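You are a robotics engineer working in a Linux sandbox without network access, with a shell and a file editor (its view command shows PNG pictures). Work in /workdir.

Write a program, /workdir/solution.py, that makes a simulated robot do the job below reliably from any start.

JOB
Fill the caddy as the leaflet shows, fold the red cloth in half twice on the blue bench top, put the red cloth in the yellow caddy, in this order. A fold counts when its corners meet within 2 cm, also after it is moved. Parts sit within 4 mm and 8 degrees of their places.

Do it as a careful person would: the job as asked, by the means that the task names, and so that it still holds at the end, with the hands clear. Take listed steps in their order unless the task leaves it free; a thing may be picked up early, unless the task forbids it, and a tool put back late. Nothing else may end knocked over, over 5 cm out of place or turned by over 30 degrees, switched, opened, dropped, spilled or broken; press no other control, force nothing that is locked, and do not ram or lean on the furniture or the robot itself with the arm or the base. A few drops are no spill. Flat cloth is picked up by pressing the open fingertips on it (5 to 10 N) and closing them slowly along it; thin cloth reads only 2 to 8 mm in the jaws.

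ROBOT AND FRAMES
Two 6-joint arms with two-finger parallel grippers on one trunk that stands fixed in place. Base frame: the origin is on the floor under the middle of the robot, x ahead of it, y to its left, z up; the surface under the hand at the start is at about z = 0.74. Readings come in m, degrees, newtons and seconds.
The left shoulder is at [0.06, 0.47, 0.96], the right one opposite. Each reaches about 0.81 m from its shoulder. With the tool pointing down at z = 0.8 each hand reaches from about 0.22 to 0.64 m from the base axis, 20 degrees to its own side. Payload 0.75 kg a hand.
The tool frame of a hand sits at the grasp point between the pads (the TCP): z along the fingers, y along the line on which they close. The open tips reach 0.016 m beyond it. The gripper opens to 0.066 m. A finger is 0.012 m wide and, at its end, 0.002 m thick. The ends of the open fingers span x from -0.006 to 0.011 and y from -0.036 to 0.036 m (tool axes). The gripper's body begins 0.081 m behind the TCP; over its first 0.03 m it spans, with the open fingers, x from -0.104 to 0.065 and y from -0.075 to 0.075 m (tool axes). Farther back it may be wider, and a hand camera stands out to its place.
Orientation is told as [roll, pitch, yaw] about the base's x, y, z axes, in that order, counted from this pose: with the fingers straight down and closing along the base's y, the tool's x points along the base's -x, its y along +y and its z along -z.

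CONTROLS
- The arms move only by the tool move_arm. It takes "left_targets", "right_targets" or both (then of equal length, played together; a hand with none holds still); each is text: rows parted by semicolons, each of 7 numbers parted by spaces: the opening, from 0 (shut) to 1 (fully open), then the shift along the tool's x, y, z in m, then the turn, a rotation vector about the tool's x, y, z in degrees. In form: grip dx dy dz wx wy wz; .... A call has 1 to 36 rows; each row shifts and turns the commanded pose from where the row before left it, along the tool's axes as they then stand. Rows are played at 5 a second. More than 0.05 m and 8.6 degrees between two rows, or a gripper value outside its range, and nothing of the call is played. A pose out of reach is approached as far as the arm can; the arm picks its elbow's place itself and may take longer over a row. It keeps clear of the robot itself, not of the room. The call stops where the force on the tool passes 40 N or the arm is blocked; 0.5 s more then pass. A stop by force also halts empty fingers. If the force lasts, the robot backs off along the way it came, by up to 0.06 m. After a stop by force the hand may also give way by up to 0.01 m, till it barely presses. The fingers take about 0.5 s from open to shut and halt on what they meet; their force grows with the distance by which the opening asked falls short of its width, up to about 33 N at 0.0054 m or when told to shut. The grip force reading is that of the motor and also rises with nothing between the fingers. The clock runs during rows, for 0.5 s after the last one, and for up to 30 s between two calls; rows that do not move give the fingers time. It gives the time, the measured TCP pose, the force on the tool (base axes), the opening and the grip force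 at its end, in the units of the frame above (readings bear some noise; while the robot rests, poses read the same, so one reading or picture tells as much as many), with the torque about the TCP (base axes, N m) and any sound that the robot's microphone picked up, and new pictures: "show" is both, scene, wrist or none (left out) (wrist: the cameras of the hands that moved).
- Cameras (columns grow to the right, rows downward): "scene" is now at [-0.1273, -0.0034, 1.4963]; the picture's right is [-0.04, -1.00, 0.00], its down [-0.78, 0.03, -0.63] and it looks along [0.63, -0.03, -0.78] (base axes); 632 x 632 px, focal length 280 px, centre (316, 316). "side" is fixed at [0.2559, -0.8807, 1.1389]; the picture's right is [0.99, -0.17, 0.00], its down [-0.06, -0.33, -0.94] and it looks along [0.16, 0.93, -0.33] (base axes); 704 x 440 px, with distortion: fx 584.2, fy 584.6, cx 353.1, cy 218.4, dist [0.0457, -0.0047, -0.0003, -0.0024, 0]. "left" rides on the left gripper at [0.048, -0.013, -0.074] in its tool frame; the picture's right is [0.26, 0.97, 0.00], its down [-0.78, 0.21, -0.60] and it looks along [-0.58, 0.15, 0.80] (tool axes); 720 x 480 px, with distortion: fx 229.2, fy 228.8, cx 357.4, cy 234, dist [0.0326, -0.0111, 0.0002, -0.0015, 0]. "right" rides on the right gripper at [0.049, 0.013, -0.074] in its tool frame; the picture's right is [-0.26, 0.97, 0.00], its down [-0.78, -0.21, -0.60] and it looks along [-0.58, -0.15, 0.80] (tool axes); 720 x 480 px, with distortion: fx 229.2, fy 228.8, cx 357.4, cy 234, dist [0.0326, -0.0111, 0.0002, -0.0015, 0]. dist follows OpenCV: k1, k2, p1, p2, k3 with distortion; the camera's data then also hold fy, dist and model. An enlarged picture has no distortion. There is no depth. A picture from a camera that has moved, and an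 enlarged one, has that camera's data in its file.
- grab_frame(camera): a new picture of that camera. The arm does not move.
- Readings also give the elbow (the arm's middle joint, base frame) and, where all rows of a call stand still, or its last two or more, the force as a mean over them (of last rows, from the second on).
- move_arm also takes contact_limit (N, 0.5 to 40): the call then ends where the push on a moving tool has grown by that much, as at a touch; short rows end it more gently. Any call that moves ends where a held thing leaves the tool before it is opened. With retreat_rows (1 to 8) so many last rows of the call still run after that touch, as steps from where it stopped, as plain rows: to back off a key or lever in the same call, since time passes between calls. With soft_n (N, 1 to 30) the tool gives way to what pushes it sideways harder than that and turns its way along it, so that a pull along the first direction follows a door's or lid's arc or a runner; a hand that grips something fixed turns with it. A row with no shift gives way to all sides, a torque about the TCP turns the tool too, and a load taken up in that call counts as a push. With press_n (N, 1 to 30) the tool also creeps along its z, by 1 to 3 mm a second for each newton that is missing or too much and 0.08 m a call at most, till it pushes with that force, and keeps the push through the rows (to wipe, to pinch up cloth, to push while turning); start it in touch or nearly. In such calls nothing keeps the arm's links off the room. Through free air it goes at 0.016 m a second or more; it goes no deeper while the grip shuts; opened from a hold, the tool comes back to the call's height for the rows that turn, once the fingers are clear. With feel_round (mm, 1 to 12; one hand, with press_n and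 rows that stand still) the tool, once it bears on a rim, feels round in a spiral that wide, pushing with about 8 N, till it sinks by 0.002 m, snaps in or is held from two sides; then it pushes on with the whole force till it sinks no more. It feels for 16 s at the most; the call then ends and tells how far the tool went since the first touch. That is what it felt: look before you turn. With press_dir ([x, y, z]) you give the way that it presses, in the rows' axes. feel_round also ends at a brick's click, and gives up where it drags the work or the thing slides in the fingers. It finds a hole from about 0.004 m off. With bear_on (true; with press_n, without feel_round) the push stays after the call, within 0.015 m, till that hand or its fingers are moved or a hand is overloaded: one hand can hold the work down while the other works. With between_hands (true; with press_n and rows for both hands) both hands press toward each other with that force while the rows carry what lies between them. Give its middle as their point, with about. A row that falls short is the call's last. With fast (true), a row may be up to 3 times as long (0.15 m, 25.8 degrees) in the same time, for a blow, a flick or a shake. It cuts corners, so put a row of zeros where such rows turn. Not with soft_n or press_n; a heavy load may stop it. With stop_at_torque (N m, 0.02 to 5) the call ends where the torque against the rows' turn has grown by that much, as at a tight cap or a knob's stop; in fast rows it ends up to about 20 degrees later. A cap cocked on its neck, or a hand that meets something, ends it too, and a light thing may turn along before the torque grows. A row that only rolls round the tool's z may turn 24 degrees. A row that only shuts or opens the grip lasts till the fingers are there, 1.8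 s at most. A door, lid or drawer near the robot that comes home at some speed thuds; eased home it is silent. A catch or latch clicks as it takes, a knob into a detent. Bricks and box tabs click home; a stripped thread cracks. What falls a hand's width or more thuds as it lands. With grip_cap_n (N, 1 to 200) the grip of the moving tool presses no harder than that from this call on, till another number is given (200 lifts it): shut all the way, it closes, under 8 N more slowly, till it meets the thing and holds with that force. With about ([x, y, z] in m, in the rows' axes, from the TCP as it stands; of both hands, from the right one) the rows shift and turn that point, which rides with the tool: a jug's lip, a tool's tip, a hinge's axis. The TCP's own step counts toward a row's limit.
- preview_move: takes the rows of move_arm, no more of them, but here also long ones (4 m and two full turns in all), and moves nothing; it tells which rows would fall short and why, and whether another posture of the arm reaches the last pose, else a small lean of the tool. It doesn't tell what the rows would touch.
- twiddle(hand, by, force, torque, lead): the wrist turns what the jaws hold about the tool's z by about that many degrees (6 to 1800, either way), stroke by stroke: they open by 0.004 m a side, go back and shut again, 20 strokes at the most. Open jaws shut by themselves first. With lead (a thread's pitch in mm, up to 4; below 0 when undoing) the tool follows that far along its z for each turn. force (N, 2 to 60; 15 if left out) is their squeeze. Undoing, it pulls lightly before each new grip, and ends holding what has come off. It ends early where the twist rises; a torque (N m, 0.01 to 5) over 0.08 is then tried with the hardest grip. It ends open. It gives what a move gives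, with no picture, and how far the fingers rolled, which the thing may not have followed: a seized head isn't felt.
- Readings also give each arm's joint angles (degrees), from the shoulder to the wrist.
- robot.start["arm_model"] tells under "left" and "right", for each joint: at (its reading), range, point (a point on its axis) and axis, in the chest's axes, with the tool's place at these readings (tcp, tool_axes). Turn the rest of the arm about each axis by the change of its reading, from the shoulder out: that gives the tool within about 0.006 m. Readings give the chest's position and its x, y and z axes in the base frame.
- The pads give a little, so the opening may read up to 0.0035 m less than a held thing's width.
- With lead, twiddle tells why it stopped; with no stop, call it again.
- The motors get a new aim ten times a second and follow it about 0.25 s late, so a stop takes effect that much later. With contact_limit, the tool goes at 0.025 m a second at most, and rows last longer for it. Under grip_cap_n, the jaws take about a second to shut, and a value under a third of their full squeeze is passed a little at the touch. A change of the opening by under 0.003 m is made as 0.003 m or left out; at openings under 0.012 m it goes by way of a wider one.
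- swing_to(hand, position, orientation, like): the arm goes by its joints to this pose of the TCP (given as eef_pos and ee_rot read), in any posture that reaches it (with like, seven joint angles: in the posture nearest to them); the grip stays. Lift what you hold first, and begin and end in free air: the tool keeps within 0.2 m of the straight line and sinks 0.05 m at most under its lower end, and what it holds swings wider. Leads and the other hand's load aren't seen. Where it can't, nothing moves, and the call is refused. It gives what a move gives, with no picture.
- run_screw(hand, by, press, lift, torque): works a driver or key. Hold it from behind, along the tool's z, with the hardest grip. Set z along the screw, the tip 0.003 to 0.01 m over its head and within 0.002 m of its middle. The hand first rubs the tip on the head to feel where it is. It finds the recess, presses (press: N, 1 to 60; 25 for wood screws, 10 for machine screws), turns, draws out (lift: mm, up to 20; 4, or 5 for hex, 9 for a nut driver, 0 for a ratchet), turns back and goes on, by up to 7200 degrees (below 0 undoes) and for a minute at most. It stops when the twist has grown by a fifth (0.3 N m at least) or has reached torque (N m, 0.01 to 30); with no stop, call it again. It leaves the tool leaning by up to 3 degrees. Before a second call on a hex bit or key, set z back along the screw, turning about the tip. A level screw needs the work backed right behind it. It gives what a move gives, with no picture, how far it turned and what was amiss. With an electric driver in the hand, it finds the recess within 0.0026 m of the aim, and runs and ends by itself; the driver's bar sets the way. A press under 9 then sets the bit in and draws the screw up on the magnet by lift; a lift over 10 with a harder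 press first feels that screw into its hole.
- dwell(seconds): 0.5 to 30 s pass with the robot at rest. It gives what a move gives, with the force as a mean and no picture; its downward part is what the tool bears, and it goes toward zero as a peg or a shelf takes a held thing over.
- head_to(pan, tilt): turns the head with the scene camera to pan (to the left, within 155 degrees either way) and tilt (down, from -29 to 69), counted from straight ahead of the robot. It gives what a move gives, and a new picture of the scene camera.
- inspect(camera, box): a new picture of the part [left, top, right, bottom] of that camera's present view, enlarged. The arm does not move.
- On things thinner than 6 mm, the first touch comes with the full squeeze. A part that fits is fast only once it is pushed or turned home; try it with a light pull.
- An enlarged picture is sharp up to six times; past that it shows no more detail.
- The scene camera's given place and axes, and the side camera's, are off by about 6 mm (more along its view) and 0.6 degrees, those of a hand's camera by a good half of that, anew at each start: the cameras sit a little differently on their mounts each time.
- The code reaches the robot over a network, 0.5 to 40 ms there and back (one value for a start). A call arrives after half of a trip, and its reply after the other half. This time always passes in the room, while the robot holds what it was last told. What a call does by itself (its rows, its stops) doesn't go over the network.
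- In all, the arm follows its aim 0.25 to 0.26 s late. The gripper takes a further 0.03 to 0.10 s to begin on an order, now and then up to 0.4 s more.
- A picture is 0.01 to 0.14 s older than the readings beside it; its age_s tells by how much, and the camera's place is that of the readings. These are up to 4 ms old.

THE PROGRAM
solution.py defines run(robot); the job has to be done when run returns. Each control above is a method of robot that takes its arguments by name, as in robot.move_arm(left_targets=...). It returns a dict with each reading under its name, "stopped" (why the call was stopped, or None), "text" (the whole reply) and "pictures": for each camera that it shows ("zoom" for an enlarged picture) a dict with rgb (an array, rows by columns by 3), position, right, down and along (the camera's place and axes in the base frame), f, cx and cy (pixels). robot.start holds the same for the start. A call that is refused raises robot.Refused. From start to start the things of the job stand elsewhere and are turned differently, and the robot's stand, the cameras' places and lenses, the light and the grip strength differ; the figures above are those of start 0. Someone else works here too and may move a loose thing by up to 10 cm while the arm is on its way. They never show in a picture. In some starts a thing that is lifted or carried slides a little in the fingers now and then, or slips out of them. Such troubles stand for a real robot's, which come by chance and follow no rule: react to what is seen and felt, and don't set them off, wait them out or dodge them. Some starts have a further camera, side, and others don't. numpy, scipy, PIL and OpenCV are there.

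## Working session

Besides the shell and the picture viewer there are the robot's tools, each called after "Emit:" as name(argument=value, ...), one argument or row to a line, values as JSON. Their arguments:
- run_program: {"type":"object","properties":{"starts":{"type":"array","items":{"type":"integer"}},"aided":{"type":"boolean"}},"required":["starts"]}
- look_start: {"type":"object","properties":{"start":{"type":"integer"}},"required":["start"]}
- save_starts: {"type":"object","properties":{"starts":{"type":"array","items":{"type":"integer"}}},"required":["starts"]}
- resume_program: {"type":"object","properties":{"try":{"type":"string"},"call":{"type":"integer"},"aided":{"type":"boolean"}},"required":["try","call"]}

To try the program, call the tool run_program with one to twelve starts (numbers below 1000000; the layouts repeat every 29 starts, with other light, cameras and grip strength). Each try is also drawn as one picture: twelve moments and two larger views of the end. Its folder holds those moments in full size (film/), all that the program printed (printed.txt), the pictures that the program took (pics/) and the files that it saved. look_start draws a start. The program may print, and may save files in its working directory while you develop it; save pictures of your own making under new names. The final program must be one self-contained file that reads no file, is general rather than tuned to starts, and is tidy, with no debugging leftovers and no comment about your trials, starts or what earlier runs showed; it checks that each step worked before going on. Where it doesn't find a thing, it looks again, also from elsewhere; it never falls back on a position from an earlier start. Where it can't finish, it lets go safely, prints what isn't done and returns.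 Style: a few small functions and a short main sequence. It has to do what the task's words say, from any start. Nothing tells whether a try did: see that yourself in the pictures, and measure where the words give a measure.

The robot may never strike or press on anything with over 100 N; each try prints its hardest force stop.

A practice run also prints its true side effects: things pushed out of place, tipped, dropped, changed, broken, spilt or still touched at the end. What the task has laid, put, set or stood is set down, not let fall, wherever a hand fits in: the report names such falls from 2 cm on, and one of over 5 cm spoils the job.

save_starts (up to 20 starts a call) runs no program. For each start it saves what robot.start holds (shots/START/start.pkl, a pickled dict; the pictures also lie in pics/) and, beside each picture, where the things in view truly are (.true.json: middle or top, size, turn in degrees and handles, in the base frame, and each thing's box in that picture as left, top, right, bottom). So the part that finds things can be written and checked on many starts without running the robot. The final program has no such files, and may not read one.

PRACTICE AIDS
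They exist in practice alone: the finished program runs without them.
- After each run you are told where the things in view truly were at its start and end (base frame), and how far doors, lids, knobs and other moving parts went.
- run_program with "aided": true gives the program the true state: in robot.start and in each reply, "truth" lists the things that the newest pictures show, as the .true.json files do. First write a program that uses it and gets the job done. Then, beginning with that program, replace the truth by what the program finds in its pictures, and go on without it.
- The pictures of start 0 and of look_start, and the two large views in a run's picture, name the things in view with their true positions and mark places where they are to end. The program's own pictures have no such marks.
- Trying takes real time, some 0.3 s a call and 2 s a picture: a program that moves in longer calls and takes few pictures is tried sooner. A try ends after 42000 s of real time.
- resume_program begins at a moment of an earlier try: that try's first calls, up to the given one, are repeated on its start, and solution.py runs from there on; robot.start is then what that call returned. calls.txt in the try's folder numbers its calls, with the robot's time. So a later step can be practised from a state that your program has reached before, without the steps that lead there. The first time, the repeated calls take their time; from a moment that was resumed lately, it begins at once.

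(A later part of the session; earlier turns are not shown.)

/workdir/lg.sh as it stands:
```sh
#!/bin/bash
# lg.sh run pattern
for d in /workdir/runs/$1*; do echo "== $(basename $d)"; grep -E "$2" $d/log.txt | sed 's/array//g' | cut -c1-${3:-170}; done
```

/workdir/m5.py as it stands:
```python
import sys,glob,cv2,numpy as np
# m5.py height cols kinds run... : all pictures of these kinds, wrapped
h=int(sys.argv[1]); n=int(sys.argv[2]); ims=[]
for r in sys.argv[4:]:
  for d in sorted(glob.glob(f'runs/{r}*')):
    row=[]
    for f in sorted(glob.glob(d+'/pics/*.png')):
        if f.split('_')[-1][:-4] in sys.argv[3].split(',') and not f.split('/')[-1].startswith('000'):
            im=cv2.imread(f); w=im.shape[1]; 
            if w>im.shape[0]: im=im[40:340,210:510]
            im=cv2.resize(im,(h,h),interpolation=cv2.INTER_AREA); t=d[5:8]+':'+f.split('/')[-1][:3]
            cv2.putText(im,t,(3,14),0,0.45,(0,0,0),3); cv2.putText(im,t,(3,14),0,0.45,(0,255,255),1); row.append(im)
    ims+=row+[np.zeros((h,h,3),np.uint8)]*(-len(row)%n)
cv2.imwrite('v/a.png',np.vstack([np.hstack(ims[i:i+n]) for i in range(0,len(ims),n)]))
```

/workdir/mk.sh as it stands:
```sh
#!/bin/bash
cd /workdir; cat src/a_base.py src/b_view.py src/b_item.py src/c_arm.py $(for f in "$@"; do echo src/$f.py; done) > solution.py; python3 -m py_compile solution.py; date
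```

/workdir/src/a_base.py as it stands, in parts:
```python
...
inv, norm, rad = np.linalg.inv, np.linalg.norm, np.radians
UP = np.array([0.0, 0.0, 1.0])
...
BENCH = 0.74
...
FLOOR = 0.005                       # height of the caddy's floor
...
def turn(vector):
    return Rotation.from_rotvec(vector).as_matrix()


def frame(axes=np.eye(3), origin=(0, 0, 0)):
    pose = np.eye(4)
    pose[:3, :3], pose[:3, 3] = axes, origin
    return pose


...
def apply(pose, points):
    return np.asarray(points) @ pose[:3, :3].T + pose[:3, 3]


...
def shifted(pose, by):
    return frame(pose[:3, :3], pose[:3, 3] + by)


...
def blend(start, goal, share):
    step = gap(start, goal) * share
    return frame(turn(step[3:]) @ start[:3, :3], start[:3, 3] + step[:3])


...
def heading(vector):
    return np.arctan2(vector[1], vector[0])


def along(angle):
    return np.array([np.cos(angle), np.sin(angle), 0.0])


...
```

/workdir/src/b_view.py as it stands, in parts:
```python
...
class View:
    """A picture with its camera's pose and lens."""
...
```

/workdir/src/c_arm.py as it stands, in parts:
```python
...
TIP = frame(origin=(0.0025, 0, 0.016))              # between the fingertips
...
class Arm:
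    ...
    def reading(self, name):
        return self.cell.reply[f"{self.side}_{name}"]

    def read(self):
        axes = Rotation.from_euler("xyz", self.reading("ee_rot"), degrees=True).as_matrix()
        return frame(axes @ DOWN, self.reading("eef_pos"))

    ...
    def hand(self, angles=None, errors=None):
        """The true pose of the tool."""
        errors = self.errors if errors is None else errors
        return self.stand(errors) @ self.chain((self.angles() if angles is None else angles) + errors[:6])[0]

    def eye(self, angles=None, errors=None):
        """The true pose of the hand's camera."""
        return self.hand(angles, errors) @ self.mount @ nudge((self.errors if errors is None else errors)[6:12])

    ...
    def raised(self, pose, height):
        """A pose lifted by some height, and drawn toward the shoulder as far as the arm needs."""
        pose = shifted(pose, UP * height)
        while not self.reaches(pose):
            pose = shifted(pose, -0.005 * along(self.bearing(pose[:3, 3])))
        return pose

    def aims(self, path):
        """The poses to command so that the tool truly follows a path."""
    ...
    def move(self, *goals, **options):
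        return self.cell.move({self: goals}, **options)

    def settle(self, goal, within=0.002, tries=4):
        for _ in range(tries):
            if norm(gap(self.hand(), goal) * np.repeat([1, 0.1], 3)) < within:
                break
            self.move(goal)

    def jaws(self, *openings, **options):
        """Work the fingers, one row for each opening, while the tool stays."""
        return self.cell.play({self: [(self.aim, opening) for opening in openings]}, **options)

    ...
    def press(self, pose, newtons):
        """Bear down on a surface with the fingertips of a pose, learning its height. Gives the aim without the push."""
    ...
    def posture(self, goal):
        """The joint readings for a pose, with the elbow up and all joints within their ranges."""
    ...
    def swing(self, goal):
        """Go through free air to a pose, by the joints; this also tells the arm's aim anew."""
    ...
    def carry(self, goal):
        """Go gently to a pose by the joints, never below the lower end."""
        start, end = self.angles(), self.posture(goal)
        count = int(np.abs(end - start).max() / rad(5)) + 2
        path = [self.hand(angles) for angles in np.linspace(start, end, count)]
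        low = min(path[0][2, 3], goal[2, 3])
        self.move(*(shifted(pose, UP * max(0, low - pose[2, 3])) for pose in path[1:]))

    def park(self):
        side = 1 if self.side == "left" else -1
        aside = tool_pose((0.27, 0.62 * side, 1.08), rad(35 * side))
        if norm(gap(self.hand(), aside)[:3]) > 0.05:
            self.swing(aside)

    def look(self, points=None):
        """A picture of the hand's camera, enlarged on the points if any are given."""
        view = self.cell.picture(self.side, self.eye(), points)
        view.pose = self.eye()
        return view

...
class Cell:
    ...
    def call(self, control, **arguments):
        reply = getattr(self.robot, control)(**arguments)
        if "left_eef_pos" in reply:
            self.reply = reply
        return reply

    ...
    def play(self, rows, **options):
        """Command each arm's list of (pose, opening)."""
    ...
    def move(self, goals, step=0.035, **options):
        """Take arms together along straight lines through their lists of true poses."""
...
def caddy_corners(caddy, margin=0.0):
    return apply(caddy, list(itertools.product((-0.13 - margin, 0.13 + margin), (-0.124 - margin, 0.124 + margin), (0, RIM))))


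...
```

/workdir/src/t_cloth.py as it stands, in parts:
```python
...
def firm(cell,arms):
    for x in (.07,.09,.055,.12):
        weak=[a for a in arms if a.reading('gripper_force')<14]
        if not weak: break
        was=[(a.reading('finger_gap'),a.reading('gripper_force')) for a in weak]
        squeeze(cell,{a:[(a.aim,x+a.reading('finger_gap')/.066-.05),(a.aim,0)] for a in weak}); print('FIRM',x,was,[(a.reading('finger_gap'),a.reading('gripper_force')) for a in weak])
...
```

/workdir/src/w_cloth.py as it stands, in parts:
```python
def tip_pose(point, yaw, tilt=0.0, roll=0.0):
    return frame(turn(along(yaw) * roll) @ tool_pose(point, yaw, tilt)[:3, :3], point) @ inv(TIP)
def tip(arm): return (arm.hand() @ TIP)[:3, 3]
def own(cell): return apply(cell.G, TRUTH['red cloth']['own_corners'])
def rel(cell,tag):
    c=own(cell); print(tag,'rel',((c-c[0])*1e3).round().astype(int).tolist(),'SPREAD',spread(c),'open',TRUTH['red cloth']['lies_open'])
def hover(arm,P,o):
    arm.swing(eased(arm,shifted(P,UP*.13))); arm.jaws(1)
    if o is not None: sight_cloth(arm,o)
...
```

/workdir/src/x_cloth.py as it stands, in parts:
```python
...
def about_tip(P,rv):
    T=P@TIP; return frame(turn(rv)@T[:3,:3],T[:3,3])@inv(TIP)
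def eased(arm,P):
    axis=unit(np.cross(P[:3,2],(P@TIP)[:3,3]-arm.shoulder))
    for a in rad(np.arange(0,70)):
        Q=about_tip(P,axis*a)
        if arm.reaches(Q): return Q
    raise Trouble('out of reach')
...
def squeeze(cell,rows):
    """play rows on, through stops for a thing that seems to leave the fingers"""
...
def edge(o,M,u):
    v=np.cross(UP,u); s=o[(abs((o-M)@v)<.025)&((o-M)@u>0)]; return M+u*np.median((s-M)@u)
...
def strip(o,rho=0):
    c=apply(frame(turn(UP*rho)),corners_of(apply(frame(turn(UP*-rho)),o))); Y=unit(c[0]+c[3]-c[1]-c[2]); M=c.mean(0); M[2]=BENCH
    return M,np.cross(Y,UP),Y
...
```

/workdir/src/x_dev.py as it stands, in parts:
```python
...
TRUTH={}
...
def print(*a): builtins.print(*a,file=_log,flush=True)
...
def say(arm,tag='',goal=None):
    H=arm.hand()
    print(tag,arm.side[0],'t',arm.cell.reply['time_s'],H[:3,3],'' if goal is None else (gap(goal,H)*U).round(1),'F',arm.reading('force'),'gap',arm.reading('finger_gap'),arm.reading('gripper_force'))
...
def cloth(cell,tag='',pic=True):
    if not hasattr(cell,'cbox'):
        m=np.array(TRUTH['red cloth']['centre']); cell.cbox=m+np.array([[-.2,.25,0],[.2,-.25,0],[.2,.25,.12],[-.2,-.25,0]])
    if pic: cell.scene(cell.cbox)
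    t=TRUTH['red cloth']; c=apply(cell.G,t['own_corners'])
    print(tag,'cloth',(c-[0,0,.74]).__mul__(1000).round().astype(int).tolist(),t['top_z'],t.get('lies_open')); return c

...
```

View /workdir/v/a.png

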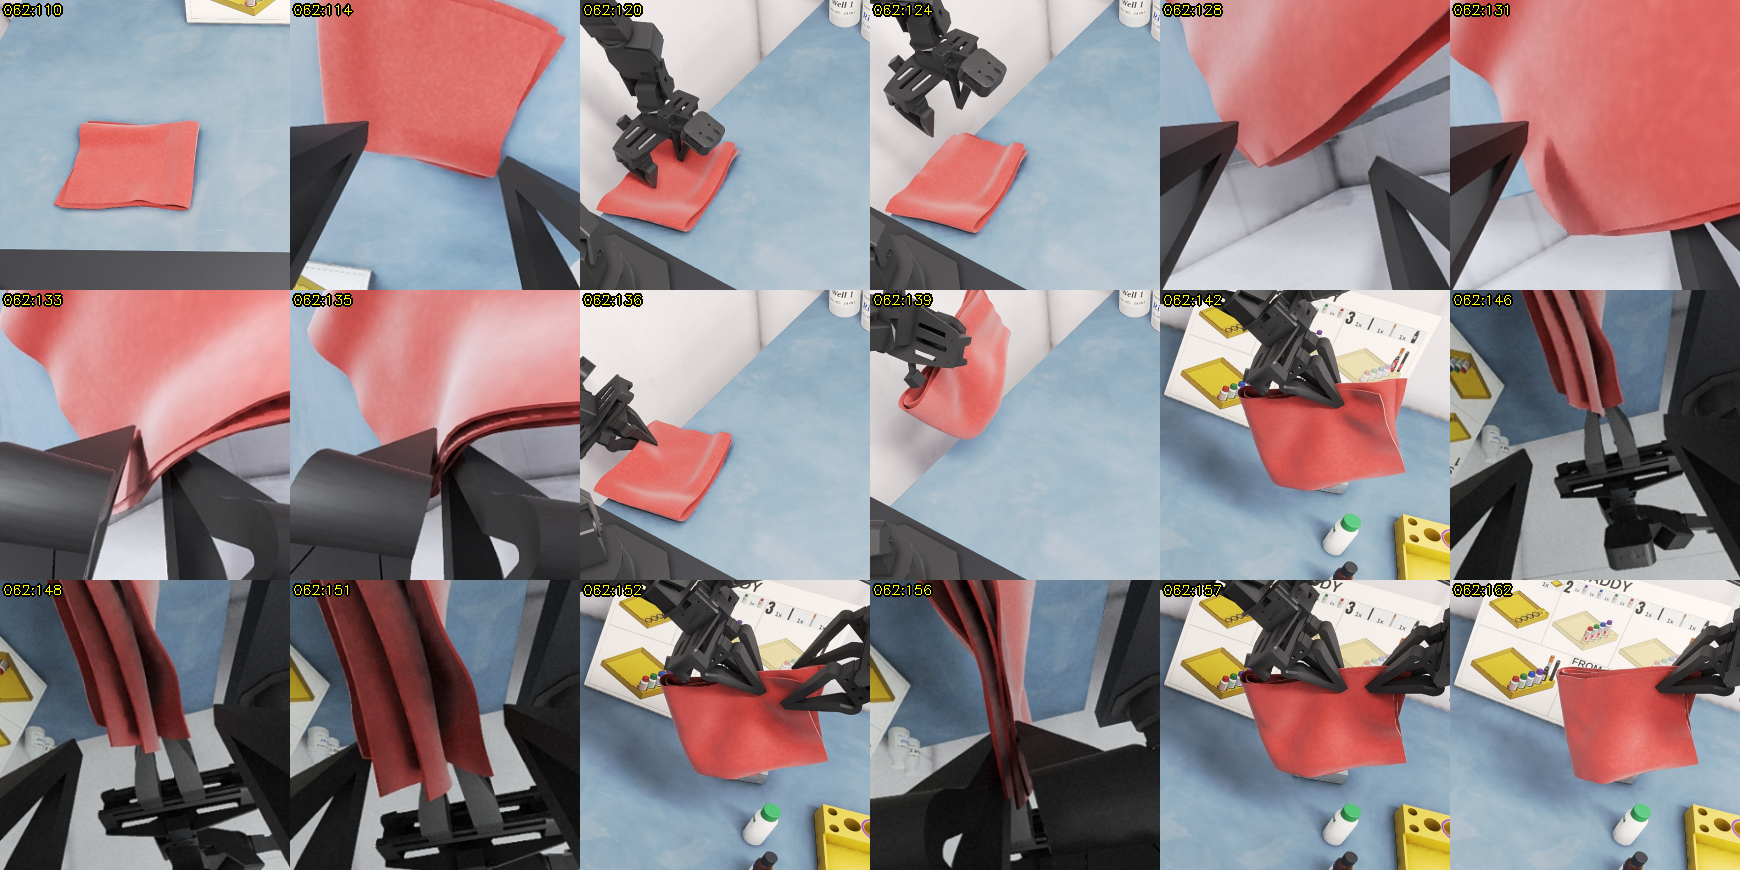

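```bash
cd /workdir; cat > src/q_cloth.py <<'E'
EX,EY=np.eye(3)[:2]
def intool(cell,arm,tag=''): print(tag,'corners in tool',(apply(inv(arm.hand()@TIP),own(cell))*1e3).round().astype(int).tolist(),arm.reading('finger_gap'),arm.reading('gripper_force'))
def to_edge(cell,o,brink,over=.04,x=.45,n=4):
    L=cell.left; M,X,Y=strip(o); E=edge(o,M,Y); E[2]=BENCH; inset=.062
    P=tip_pose(E-Y*inset+UP*.005,heading(Y)); hover(L,P,o)
    L.press(P,n); Q=tip_pose((x,brink+over-inset,BENCH+.005),np.pi/2)
    L.move(shifted(Q,-EY*.08),Q,step=.015); say(L,'end',Q); cloth(cell,'end')
    cell.play({L:[(shifted(L.aim,UP*.02),1),(shifted(L.aim,UP*.04),1)]}); L.move(L.raised(Q,.1))
def face_grip(cell,x,brink,roll=48,psi=60,out=.015):
    L=cell.left; across=tip_pose((0,0,0),rad(psi),0,-rad(roll))[:3,1]*-1; f=along(rad(psi-90))
    def pose(back,z,w): return tip_pose(np.array([x,brink+out,BENCH+z])-f*back+across*w/2,rad(psi),0,-rad(roll))
    L.carry(pose(.05,.06,.066)); L.move(pose(.05,-.03,.066),step=.02); L.look(); L.move(pose(0,-.03,.066),step=.015); L.settle(pose(0,-.03,.066)); say(L,'under',pose(0,-.03,.066)); L.look()
    ws=np.linspace(.066,.016,9)[1:]; zs=np.linspace(-.03,.002,9)[1:]
    squeeze(cell,{L:list(zip(L.aims([pose(0,z,w) for z,w in zip(zs,ws)]),ws/.066))}); L.look()
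    squeeze(cell,{L:[(L.aim,0),(L.aim,0)]}); firm(cell,[L]); say(L,'shut'); L.look(); cloth(cell,'shut'); intool(cell,L)
def raise_it(cell,at=(.4,.03,1.1),lean=60):
    L=cell.left; p=tip(L); T=L.hand()@TIP
    H=tip_pose(p+[0,-.09,.25],rad(30),rad(15))@TIP
    L.move(*[frame(blend(T,H,w)[:3,:3],p+[.4*y,-y,z])@inv(TIP) for y,z,w in ((0,.04,.1),(.02,.1,.4),(.05,.18,.8),(.09,.27,1))],step=.02)
    cloth(cell,'hang'); intool(cell,L)
    cell.cbox=np.array(at)+np.array([[0,.15,.08],[0,-.25,-.26],[.05,0,.1]])
    P=tip_pose(at,-np.pi/2,rad(lean)); L.carry(P); L.settle(P); cloth(cell,'shown'); intool(cell,L)
def hand_over(cell,lean=30,apart=.04,spin=180):
    L,R=cell.arms; g=tip(L)-EY*apart
    P=tip_pose(g,np.pi/2,rad(lean)); P=P@TIP@frame(turn(UP*rad(spin)))@inv(TIP)
    R.swing(P@frame(origin=(0,0,-.1))); R.jaws(1); R.move(P@frame(origin=(0,0,-.04))); R.look(); R.move(P,step=.015); R.settle(P); say(R,'there',P); R.look(); cloth(cell,'there')
    squeeze(cell,{R:[(R.aim,x) for x in (.8,.6,.4,.2,0,0)]}); firm(cell,[R]); say(R,'shut',P); R.look(); cloth(cell,'both'); intool(cell,L)
    hold=inv(frame(np.c_[-EY,-EX,-UP],tip(R)))@R.hand()
    squeeze(cell,{L:[(L.aim,x) for x in (.2,.4,.6)]}); L.move(L.hand()@frame(origin=(0,0,-.05)),step=.015); L.move(L.hand()@frame(origin=(0,0,-.07))); L.park(); cloth(cell,'handed'); rel(cell,'handed')
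    intool(cell,R); return hold
def lay_in(cell,hold,w=-1,side=1,L=.165,roll=42,off=.008):
    R=cell.right; C=cell.caddy; cell.cbox=caddy_corners(C,.05)+UP*.04
    way=C[:3,1]*w; a=C[:3,0]*side; mid=apply(C,[-.028,0,FLOOR])-a*off
    def at(s,z,r): return eased(R,frame(turn(np.cross(UP,way)*rad(r))@np.c_[a,np.cross(-UP,a),-UP],mid+way*s+UP*z)@hold)
    R.carry(at(-.07,L+.14,15)); R.move(at(-.07,L+.03,15),step=.02); cloth(cell,'over'); print((apply(inv(C),TRUTH['red cloth']['corners'])*1e3).round().tolist())
    R.move(at(-.06,L,18),at(-.02,L*.88,25),step=.015); cloth(cell,'touch')
    R.move(at(.025,L*.66,32),at(.06,L*.35,38),step=.015); cloth(cell,'half')
    P=at(.078,.014,roll); R.move(P,step=.015); say(R,'laid',P); cloth(cell,'laid'); rel(cell,'laid'); R.look()
    squeeze(cell,{R:[(R.aim,.2),(R.aim,.3)]}); P=R.hand(); R.move(P@frame(origin=(0,0,-.05)),R.raised(P@frame(origin=(0,0,-.06)),.1),step=.015); R.park(); cloth(cell,'in'); rel(cell,'in')
    print('in caddy',(apply(inv(C),own(cell))*1e3).round().tolist())
def edge_test(cell,o,a=.028,**k):
    brink=apply(cell.G,[.4,.005+.615,.74])[1]; L=cell.left
    cell.lenses['scene']=View(cell.call('head_to',pan=30,tilt=50)['pictures']['scene']); cell.cbox=np.array([[.3,.72,.7],[.55,.35,.74],[.45,.6,1.0],[.3,.35,.74]])
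    to_edge(cell,o,brink); cloth(cell,'slid'); rel(cell,'slid')
    face_grip(cell,own(cell)[:,0].min()+a,brink); raise_it(cell); hold=hand_over(cell)
    cell.lenses['scene']=View(cell.call('head_to',pan=0,tilt=50)['pictures']['scene']); lay_in(cell,hold,**k)
E
sed -i 's/np.c_\[-EY,-EX,-UP\]/np.c_[-EY,np.cross(-UP,-EY),-UP]/' src/q_cloth.py
./mk.sh x_dev x_cloth w_cloth v_cloth u_cloth t_cloth s_cloth q_cloth r2
rm -f q/*; cat > queue.txt <<'E'
[('042_start23',dict(state='040_start23',f='edge_test',w=1,side=-1)),
]
E
```

```text
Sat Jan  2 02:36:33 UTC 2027
```

Emit:
resume_program(
  try="042_start23",
  call=88,
  aided=true,
)

```text
start 23: the program ran to its end; ended at 176 s after 50 calls; force stops 0; side effects: tap cloth is still touched; picture: runs/063_start23/film.png
truly, at the start (base frame, m): red capped bottle middle [0.268, -0.536, 0.782], turned 158.0 degrees; green capped bottle middle [0.476, -0.12, 0.782], turned 154.0 degrees; blue capped bottle middle [0.276, -0.342, 0.782], turned -62.0 degrees; purple capped bottle middle [0.237, -0.421, 0.782], turned -87.0 degrees; small spirit bottle middle [0.385, -0.136, 0.785], turned 146.0 degrees; thermometer case middle [0.615, -0.082, 0.807], turned -71.0 degrees; black labelling marker middle [0.599, -0.037, 0.807], turned -71.0 degrees; red cloth middle [0.385, 0.134, 0.741], its own corners [[0.227, 0.329, 0.741], [0.236, -0.053, 0.742], [0.534, -0.055, 0.741], [0.526, 0.327, 0.741]], 100% lying open; blue bench top top [0.56, 0.005, 0.74], turned -90.0 degrees; yellow caddy top [0.453, -0.36, 0.745], turned 12.0 degrees; pen stand middle [0.607, -0.06, 0.755], turned -71.0 degrees; yellow caddy middle [0.48, -0.354, 0.757], turned 12.0 degrees; leaflet middle [0.773, 0.085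, 0.873], turned -90.0 degrees
truly, at the end (base frame, m): red capped bottle middle [0.268, -0.536, 0.782], turned 158.0 degrees; green capped bottle middle [0.476, -0.12, 0.782], turned 154.0 degrees; blue capped bottle middle [0.276, -0.342, 0.782], turned -62.0 degrees; purple capped bottle middle [0.237, -0.421, 0.782], turned -87.0 degrees; small spirit bottle middle [0.385, -0.136, 0.785], turned 146.0 degrees; thermometer case middle [0.615, -0.082, 0.807], turned -71.0 degrees; black labelling marker middle [0.599, -0.037, 0.807], turned -71.0 degrees; red cloth middle [0.39, -0.012, 0.982], its own corners [[0.391, 0.04, 1.119], [0.393, 0.049, 1.108], [0.452, 0.054, 0.955], [0.435, 0.072, 0.925]], 12% lying open; blue bench top top [0.56, 0.005, 0.74], turned -90.0 degrees; yellow caddy top [0.453, -0.36, 0.745], turned 12.0 degrees; pen stand middle [0.607, -0.06, 0.755], turned -71.0 degrees
```

```bash
cd /workdir; ./lg.sh 063 '.' 200; python3 m5.py 290 6 zoom,right,left 063
```

```text
== 063_start23
JOB 0 042_start23 {'state': '040_start23', 'f': 'edge_test', 'w': 1, 'side': -1}
 cloth [[302, 433, 3], [298, 423, 3], [303, 419, 6], [310, 422, 1]] 0.761 0.28
sight left 51 113 [ 1.4 -0.3 -0.2 -0.  -0.1 -0. ]
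end l t 129.2 [0.449 0.61  0.76 ] [-1.2 -2.8 -0.6 -0.3  0.6 -0. ] F [-10.2, -5.9, 6.3] gap 0.0655 0.0
end cloth [[369, 675, -1], [365, 665, 3], [370, 662, 6], [377, 664, -1]] 0.762 0.26
slid cloth [[363, 673, -2], [359, 664, 3], [364, 660, 5], [371, 662, -2]] 0.761 0.27
slid rel [[0, 0, 0], [-4, -10, 5], [1, -13, 7], [8, -11, 0]] SPREAD 15 open 0.27
under l t 139.8 [0.398 0.644 0.745] [ 0.9  0.  -0.6 -0.2 -0.   0.1] F [-4.8, -5.3, 7.2] gap 0.0655 0.1
shut l t 143.4 [0.382 0.651 0.76 ]  F [4.6, 7.4, -5.6] gap 0.0048 22.9
shut cloth [[369, 666, 31], [366, 658, 31], [371, 654, 31], [375, 656, 22]] 0.771 0.26
 corners in tool [[-9, 5, -38], [-1, 4, -37], [0, 0, -32], [-4, 5, -24]] 0.0048 22.9
hang cloth [[427, 554, 313], [418, 547, 310], [421, 546, 303], [425, 553, 299]] 1.053 0.09
 corners in tool [[-10, 3, -35], [2, 2, -35], [2, -1, -28], [-4, 4, -22]] 0.0043 22.6
shown cloth [[403, 53, 390], [401, 61, 378], [399, 56, 374], [404, 44, 378]] 1.13 0.11
 corners in tool [[-13, 2, -34], [1, 1, -35], [2, -1, -29], [-7, 3, -20]] 0.0041 23.2
there r t 166.1 [ 0.4   -0.019  1.116] [-0.4  1.   1.4  0.1 -0.1 -0.5] F [16.1, 14.2, 8.5] gap 0.0655 0.0
there cloth [[404, 53, 385], [402, 61, 373], [400, 56, 370], [405, 44, 374]] 1.125 0.11
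shut r t 168.3 [ 0.4   -0.019  1.115] [-0.8  1.1  1.   0.3  0.1 -0.6] F [15.2, 13.6, 8.3] gap 0.0024 23.0
both cloth [[405, 53, 385], [402, 61, 373], [400, 56, 369], [405, 44, 373]] 1.125 0.1
 corners in tool [[-13, 3, -34], [1, 0, -35], [2, -2, -28], [-7, 3, -20]] 0.0041 23.1
handed cloth [[402, 52, 379], [404, 61, 368], [463, 66, 214], [446, 84, 185]] 1.119 0.12
handed rel [[0, 0, 0], [2, 9, -11], [61, 14, -165], [44, 32, -194]] SPREAD 201 open 0.12
 corners in tool [[60, 2, 18], [63, 4, 32], [-11, 63, 167], [-10, 46, 201]] 0.0024 22.9
,hold,**k)
                                                                                        ~~~~~~^^^^^^^^^^^^^^^
  File "solution.py", line 1305, in lay_in
    R.carry(at(-.07,L+.14,15)); R.move(at(-.07,L+.03,15),step=.02); cloth(cell,'over'); print((apply(inv(C),TRUTH['red cloth']['corners'])*1e3).round().tolist())
    ~~~~~~~^^^^^^^^^^^^^^^^^^^
  File "solution.py", line 610, in carry
    start, end = self.angles(), self.posture(goal)
                                ~~~~~~~~~~~~^^^^^^
  File "solution.py", line 592, in posture
    raise Trouble(f"the {self.side} arm has no posture for {goal[:3, 3].round(2)}")
<run_path>.Trouble: the right arm has no posture for [ 0.47 -0.41  1.06]
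```

View /workdir/v/a.png

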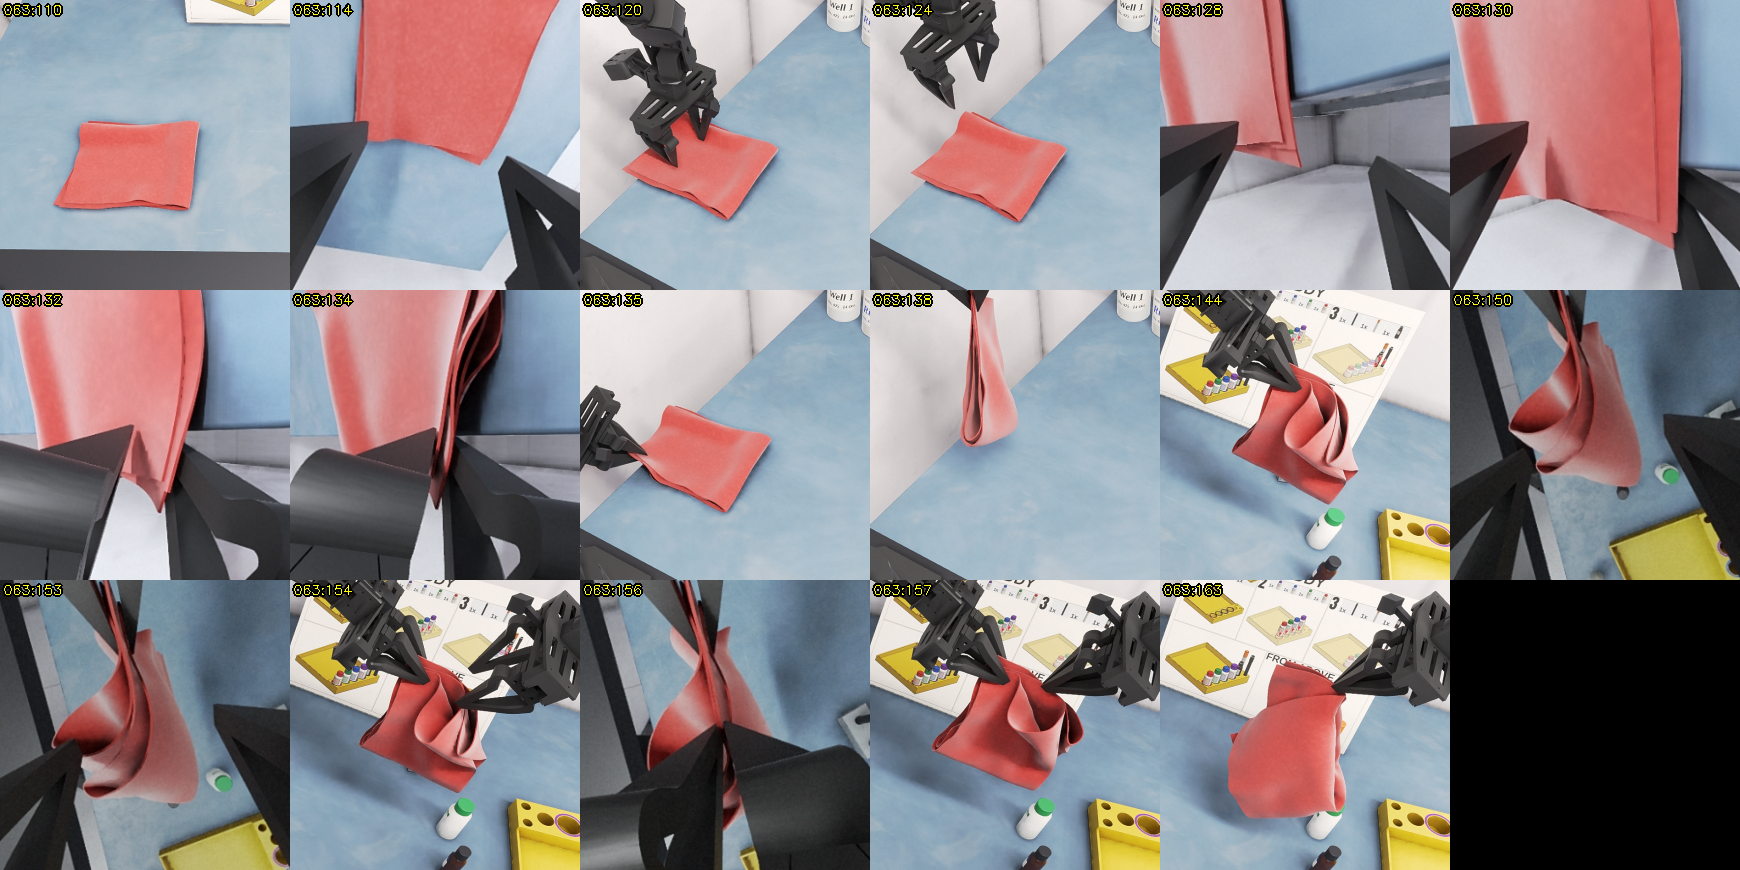

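```bash
cd /workdir; python3 - <<'E'
s=open('src/q_cloth.py').read()
s=s.replace("def raise_it(cell,at=(.4,.03,1.1),lean=60)","def raise_it(cell,at=(.38,.05,1.08),lean=22)")
s=s.replace("def hand_over(cell,lean=30,apart=.04,spin=180):\n    L,R=cell.arms; g=tip(L)-EY*apart","def hand_over(cell,lean=70,apart=.038,spin=180,slope=38):\n    L,R=cell.arms; A=turn(EX*rad(slope))@np.c_[-EY,np.cross(-UP,-EY),-UP]; g=tip(L)+A[:,0]*apart")
s=s.replace("hold=inv(frame(np.c_[-EY,np.cross(-UP,-EY),-UP],tip(R)))@R.hand()","hold=inv(frame(A,tip(R)))@R.hand()")
s=s.replace("""L.move(L.hand()@frame(origin=(0,0,-.07))); L.park(); cloth""","""L.move(shifted(L.hand(),EY*.12)); cloth(cell,'let go'); R.move(about_tip(R.hand(),-EX*rad(28))); L.park(); cloth""")
s=s.replace("""def lay_in(cell,hold,w=-1,side=1,L=.165,roll=42,off=.008):
    R=cell.right; C=cell.caddy; cell.cbox=caddy_corners(C,.05)+UP*.04
    way=C[:3,1]*w; a=C[:3,0]*side; mid=apply(C,[-.028,0,FLOOR])-a*off
    def at(s,z,r): return eased(R,frame(turn(np.cross(UP,way)*rad(r))@np.c_[a,np.cross(-UP,a),-UP],mid+way*s+UP*z)@hold)
""","""def lay_in(cell,hold,L=.165,roll=42,off=.008):
    R=cell.right; C=cell.caddy; cell.cbox=caddy_corners(C,.05)+UP*.04
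    def at(s,z,r):
        way=C[:3,1]*w; a=C[:3,0]*side; mid=apply(C,[-.028,0,FLOOR])-a*off
        return eased(R,frame(turn(np.cross(UP,way)*rad(r))@np.c_[a,np.cross(-UP,a),-UP],mid+way*s+UP*z)@hold)
    opts=[]
    for w,side in itertools.product((1,-1),(1,-1)):
        try: q=np.degrees([R.posture(at(*k)) for k in ((-.07,L+.14,15),(-.06,L,18),(.078,.014,roll))]); print(w,side,q.round().tolist()); opts.append((np.abs(q[:,5]).max()+np.abs(q[:,4]).max(),w,side))
        except Trouble as t: print(w,side,t)
    _,w,side=min(opts)
""")
open('src/q_cloth.py','w').write(s)
E
./mk.sh x_dev x_cloth w_cloth v_cloth u_cloth t_cloth s_cloth q_cloth r2
rm -f q/*; cat > queue.txt <<'E'
[('042_start23',dict(state='040_start23',f='edge_test')),
]
E
```

```text
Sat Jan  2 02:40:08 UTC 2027
```

Emit:
resume_program(
  try="042_start23",
  call=88,
  aided=true,
)

```text
start 23: the program ran to its end; ended at 179 s after 50 calls; force stops 0; side effects: tap cloth is still touched; picture: runs/064_start23/film.png
truly, at the start (base frame, m): red capped bottle middle [0.268, -0.536, 0.782], turned 158.0 degrees; green capped bottle middle [0.476, -0.12, 0.782], turned 154.0 degrees; blue capped bottle middle [0.276, -0.342, 0.782], turned -62.0 degrees; purple capped bottle middle [0.237, -0.421, 0.782], turned -87.0 degrees; small spirit bottle middle [0.385, -0.136, 0.785], turned 146.0 degrees; thermometer case middle [0.615, -0.082, 0.807], turned -71.0 degrees; black labelling marker middle [0.599, -0.037, 0.807], turned -71.0 degrees; red cloth middle [0.385, 0.134, 0.741], its own corners [[0.227, 0.329, 0.741], [0.236, -0.053, 0.742], [0.534, -0.055, 0.741], [0.526, 0.327, 0.741]], 100% lying open; blue bench top top [0.56, 0.005, 0.74], turned -90.0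 degrees; yellow caddy top [0.453, -0.36, 0.745], turned 12.0 degrees; pen stand middle [0.607, -0.06, 0.755], turned -71.0 degrees; yellow caddy middle [0.48, -0.354, 0.757], turned 12.0 degrees; leaflet middle [0.773, 0.085, 0.873], turned -90.0 degrees
truly, at the end (base frame, m): red capped bottle middle [0.268, -0.536, 0.782], turned 158.0 degrees; green capped bottle middle [0.476, -0.12, 0.782], turned 154.0 degrees; blue capped bottle middle [0.276, -0.342, 0.782], turned -62.0 degrees; purple capped bottle middle [0.237, -0.421, 0.782], turned -87.0 degrees; small spirit bottle middle [0.385, -0.136, 0.785], turned 146.0 degrees; thermometer case middle [0.615, -0.082, 0.807], turned -71.0 degrees; black labelling marker middle [0.599, -0.037, 0.807], turned -71.0 degrees; red cloth middle [0.369, 0.008, 0.984], its own corners [[0.388, 0.063, 1.089], [0.38, 0.07, 1.065], [0.318, 0.019, 1.068], [0.383, 0.054, 1.078]], 8% lying open; blue bench top top [0.56, 0.005, 0.74], turned -90.0 degrees; yellow caddy top [0.453, -0.36, 0.745], turned 12.0 degrees; pen stand middle [0.607, -0.06, 0.755], turned -71.0 degrees
```

```bash
cd /workdir; ./lg.sh 064 '.' 200 | tail -n +10; python3 m5.py 250 7 zoom,right 064
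```

```text
shut l t 143.7 [0.383 0.652 0.761]  F [4.2, 5.0, -2.7] gap 0.0049 23.1
shut cloth [[371, 670, 32], [367, 662, 32], [372, 658, 32], [376, 660, 23]] 0.772 0.26
 corners in tool [[-13, 4, -38], [-4, 4, -38], [-3, 0, -33], [-7, 5, -25]] 0.0049 23.1
hang cloth [[428, 557, 314], [420, 551, 311], [423, 549, 305], [426, 556, 300]] 1.054 0.09
 corners in tool [[-12, 4, -35], [-1, 3, -35], [-1, -1, -29], [-6, 4, -22]] 0.0043 23.2
shown cloth [[382, 50, 374], [380, 62, 370], [378, 60, 365], [383, 49, 360]] 1.114 0.09
 corners in tool [[-13, 2, -33], [-1, 0, -34], [-1, -2, -29], [-9, 3, -20]] 0.0043 22.7
there r t 161.4 [0.38  0.004 1.057] [-0.6 -0.1 -0.6  0.2  0.2 -0.2] F [-6.8, -8.7, -0.3] gap 0.0655 0.0
there cloth [[382, 51, 376], [380, 62, 372], [378, 61, 366], [383, 50, 361]] 1.116 0.09
FIRM 0.07 [(0.0051, 4.2)] [(0.0043, 23.2)]
shut r t 169.2 [0.38  0.008 1.06 ] [-0.   3.   1.8  0.5  0.5 -0.3] F [0.8, -1.0, 2.5] gap 0.0043 23.2
both cloth [[383, 52, 377], [381, 64, 373], [379, 62, 367], [384, 51, 363]] 1.117 0.08
 corners in tool [[-14, 2, -33], [-1, 0, -34], [-1, -2, -28], [-9, 3, -20]] 0.0043 23.2
let go cloth [[391, 57, 373], [380, 75, 345], [346, -6, 316], [388, 53, 358]] 1.113 0.11
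handed cloth [[399, 75, 349], [391, 82, 324], [329, 32, 328], [394, 66, 338]] 1.089 0.08
handed rel [[0, 0, 0], [-8, 7, -25], [-70, -44, -21], [-5, -9, -11]] SPREAD 85 open 0.08
 corners in tool [[65, 19, 10], [54, 11, 33], [18, -51, -3], [51, 14, 12]] 0.0041 22.9
1 1 the right arm has no posture for [ 0.48 -0.41  1.06]
1 -1 the right arm has no posture for [ 0.47 -0.41  1.06]
-1 1 the right arm has no posture for [ 0.45 -0.28  1.06]
-1 -1 the right arm has no posture for [ 0.45 -0.29  0.92]
Traceback (most recent call last):
  File "solution.py", line 768, in run
    try: f(robot)
         ~^^^^^^^
  File "solution.py", line 1326, in run
    globals()[kw.pop('f')](cell,see(cell),**kw)
    ~~~~~~~~~~~~~~~~~~~~~~^^^^^^^^^^^^^^^^^^^^^
  File "solution.py", line 1322, in edge_test
    cell.lenses['scene']=View(cell.call('head_to',pan=0,tilt=50)['pictures']['scene']); lay_in(cell,hold,**k)
                                                                                        ~~~~~~^^^^^^^^^^^^^^^
  File "solution.py", line 1310, in lay_in
    _,w,side=min(opts)
             ~~~^^^^^^
ValueError: min() iterable argument is empty
```

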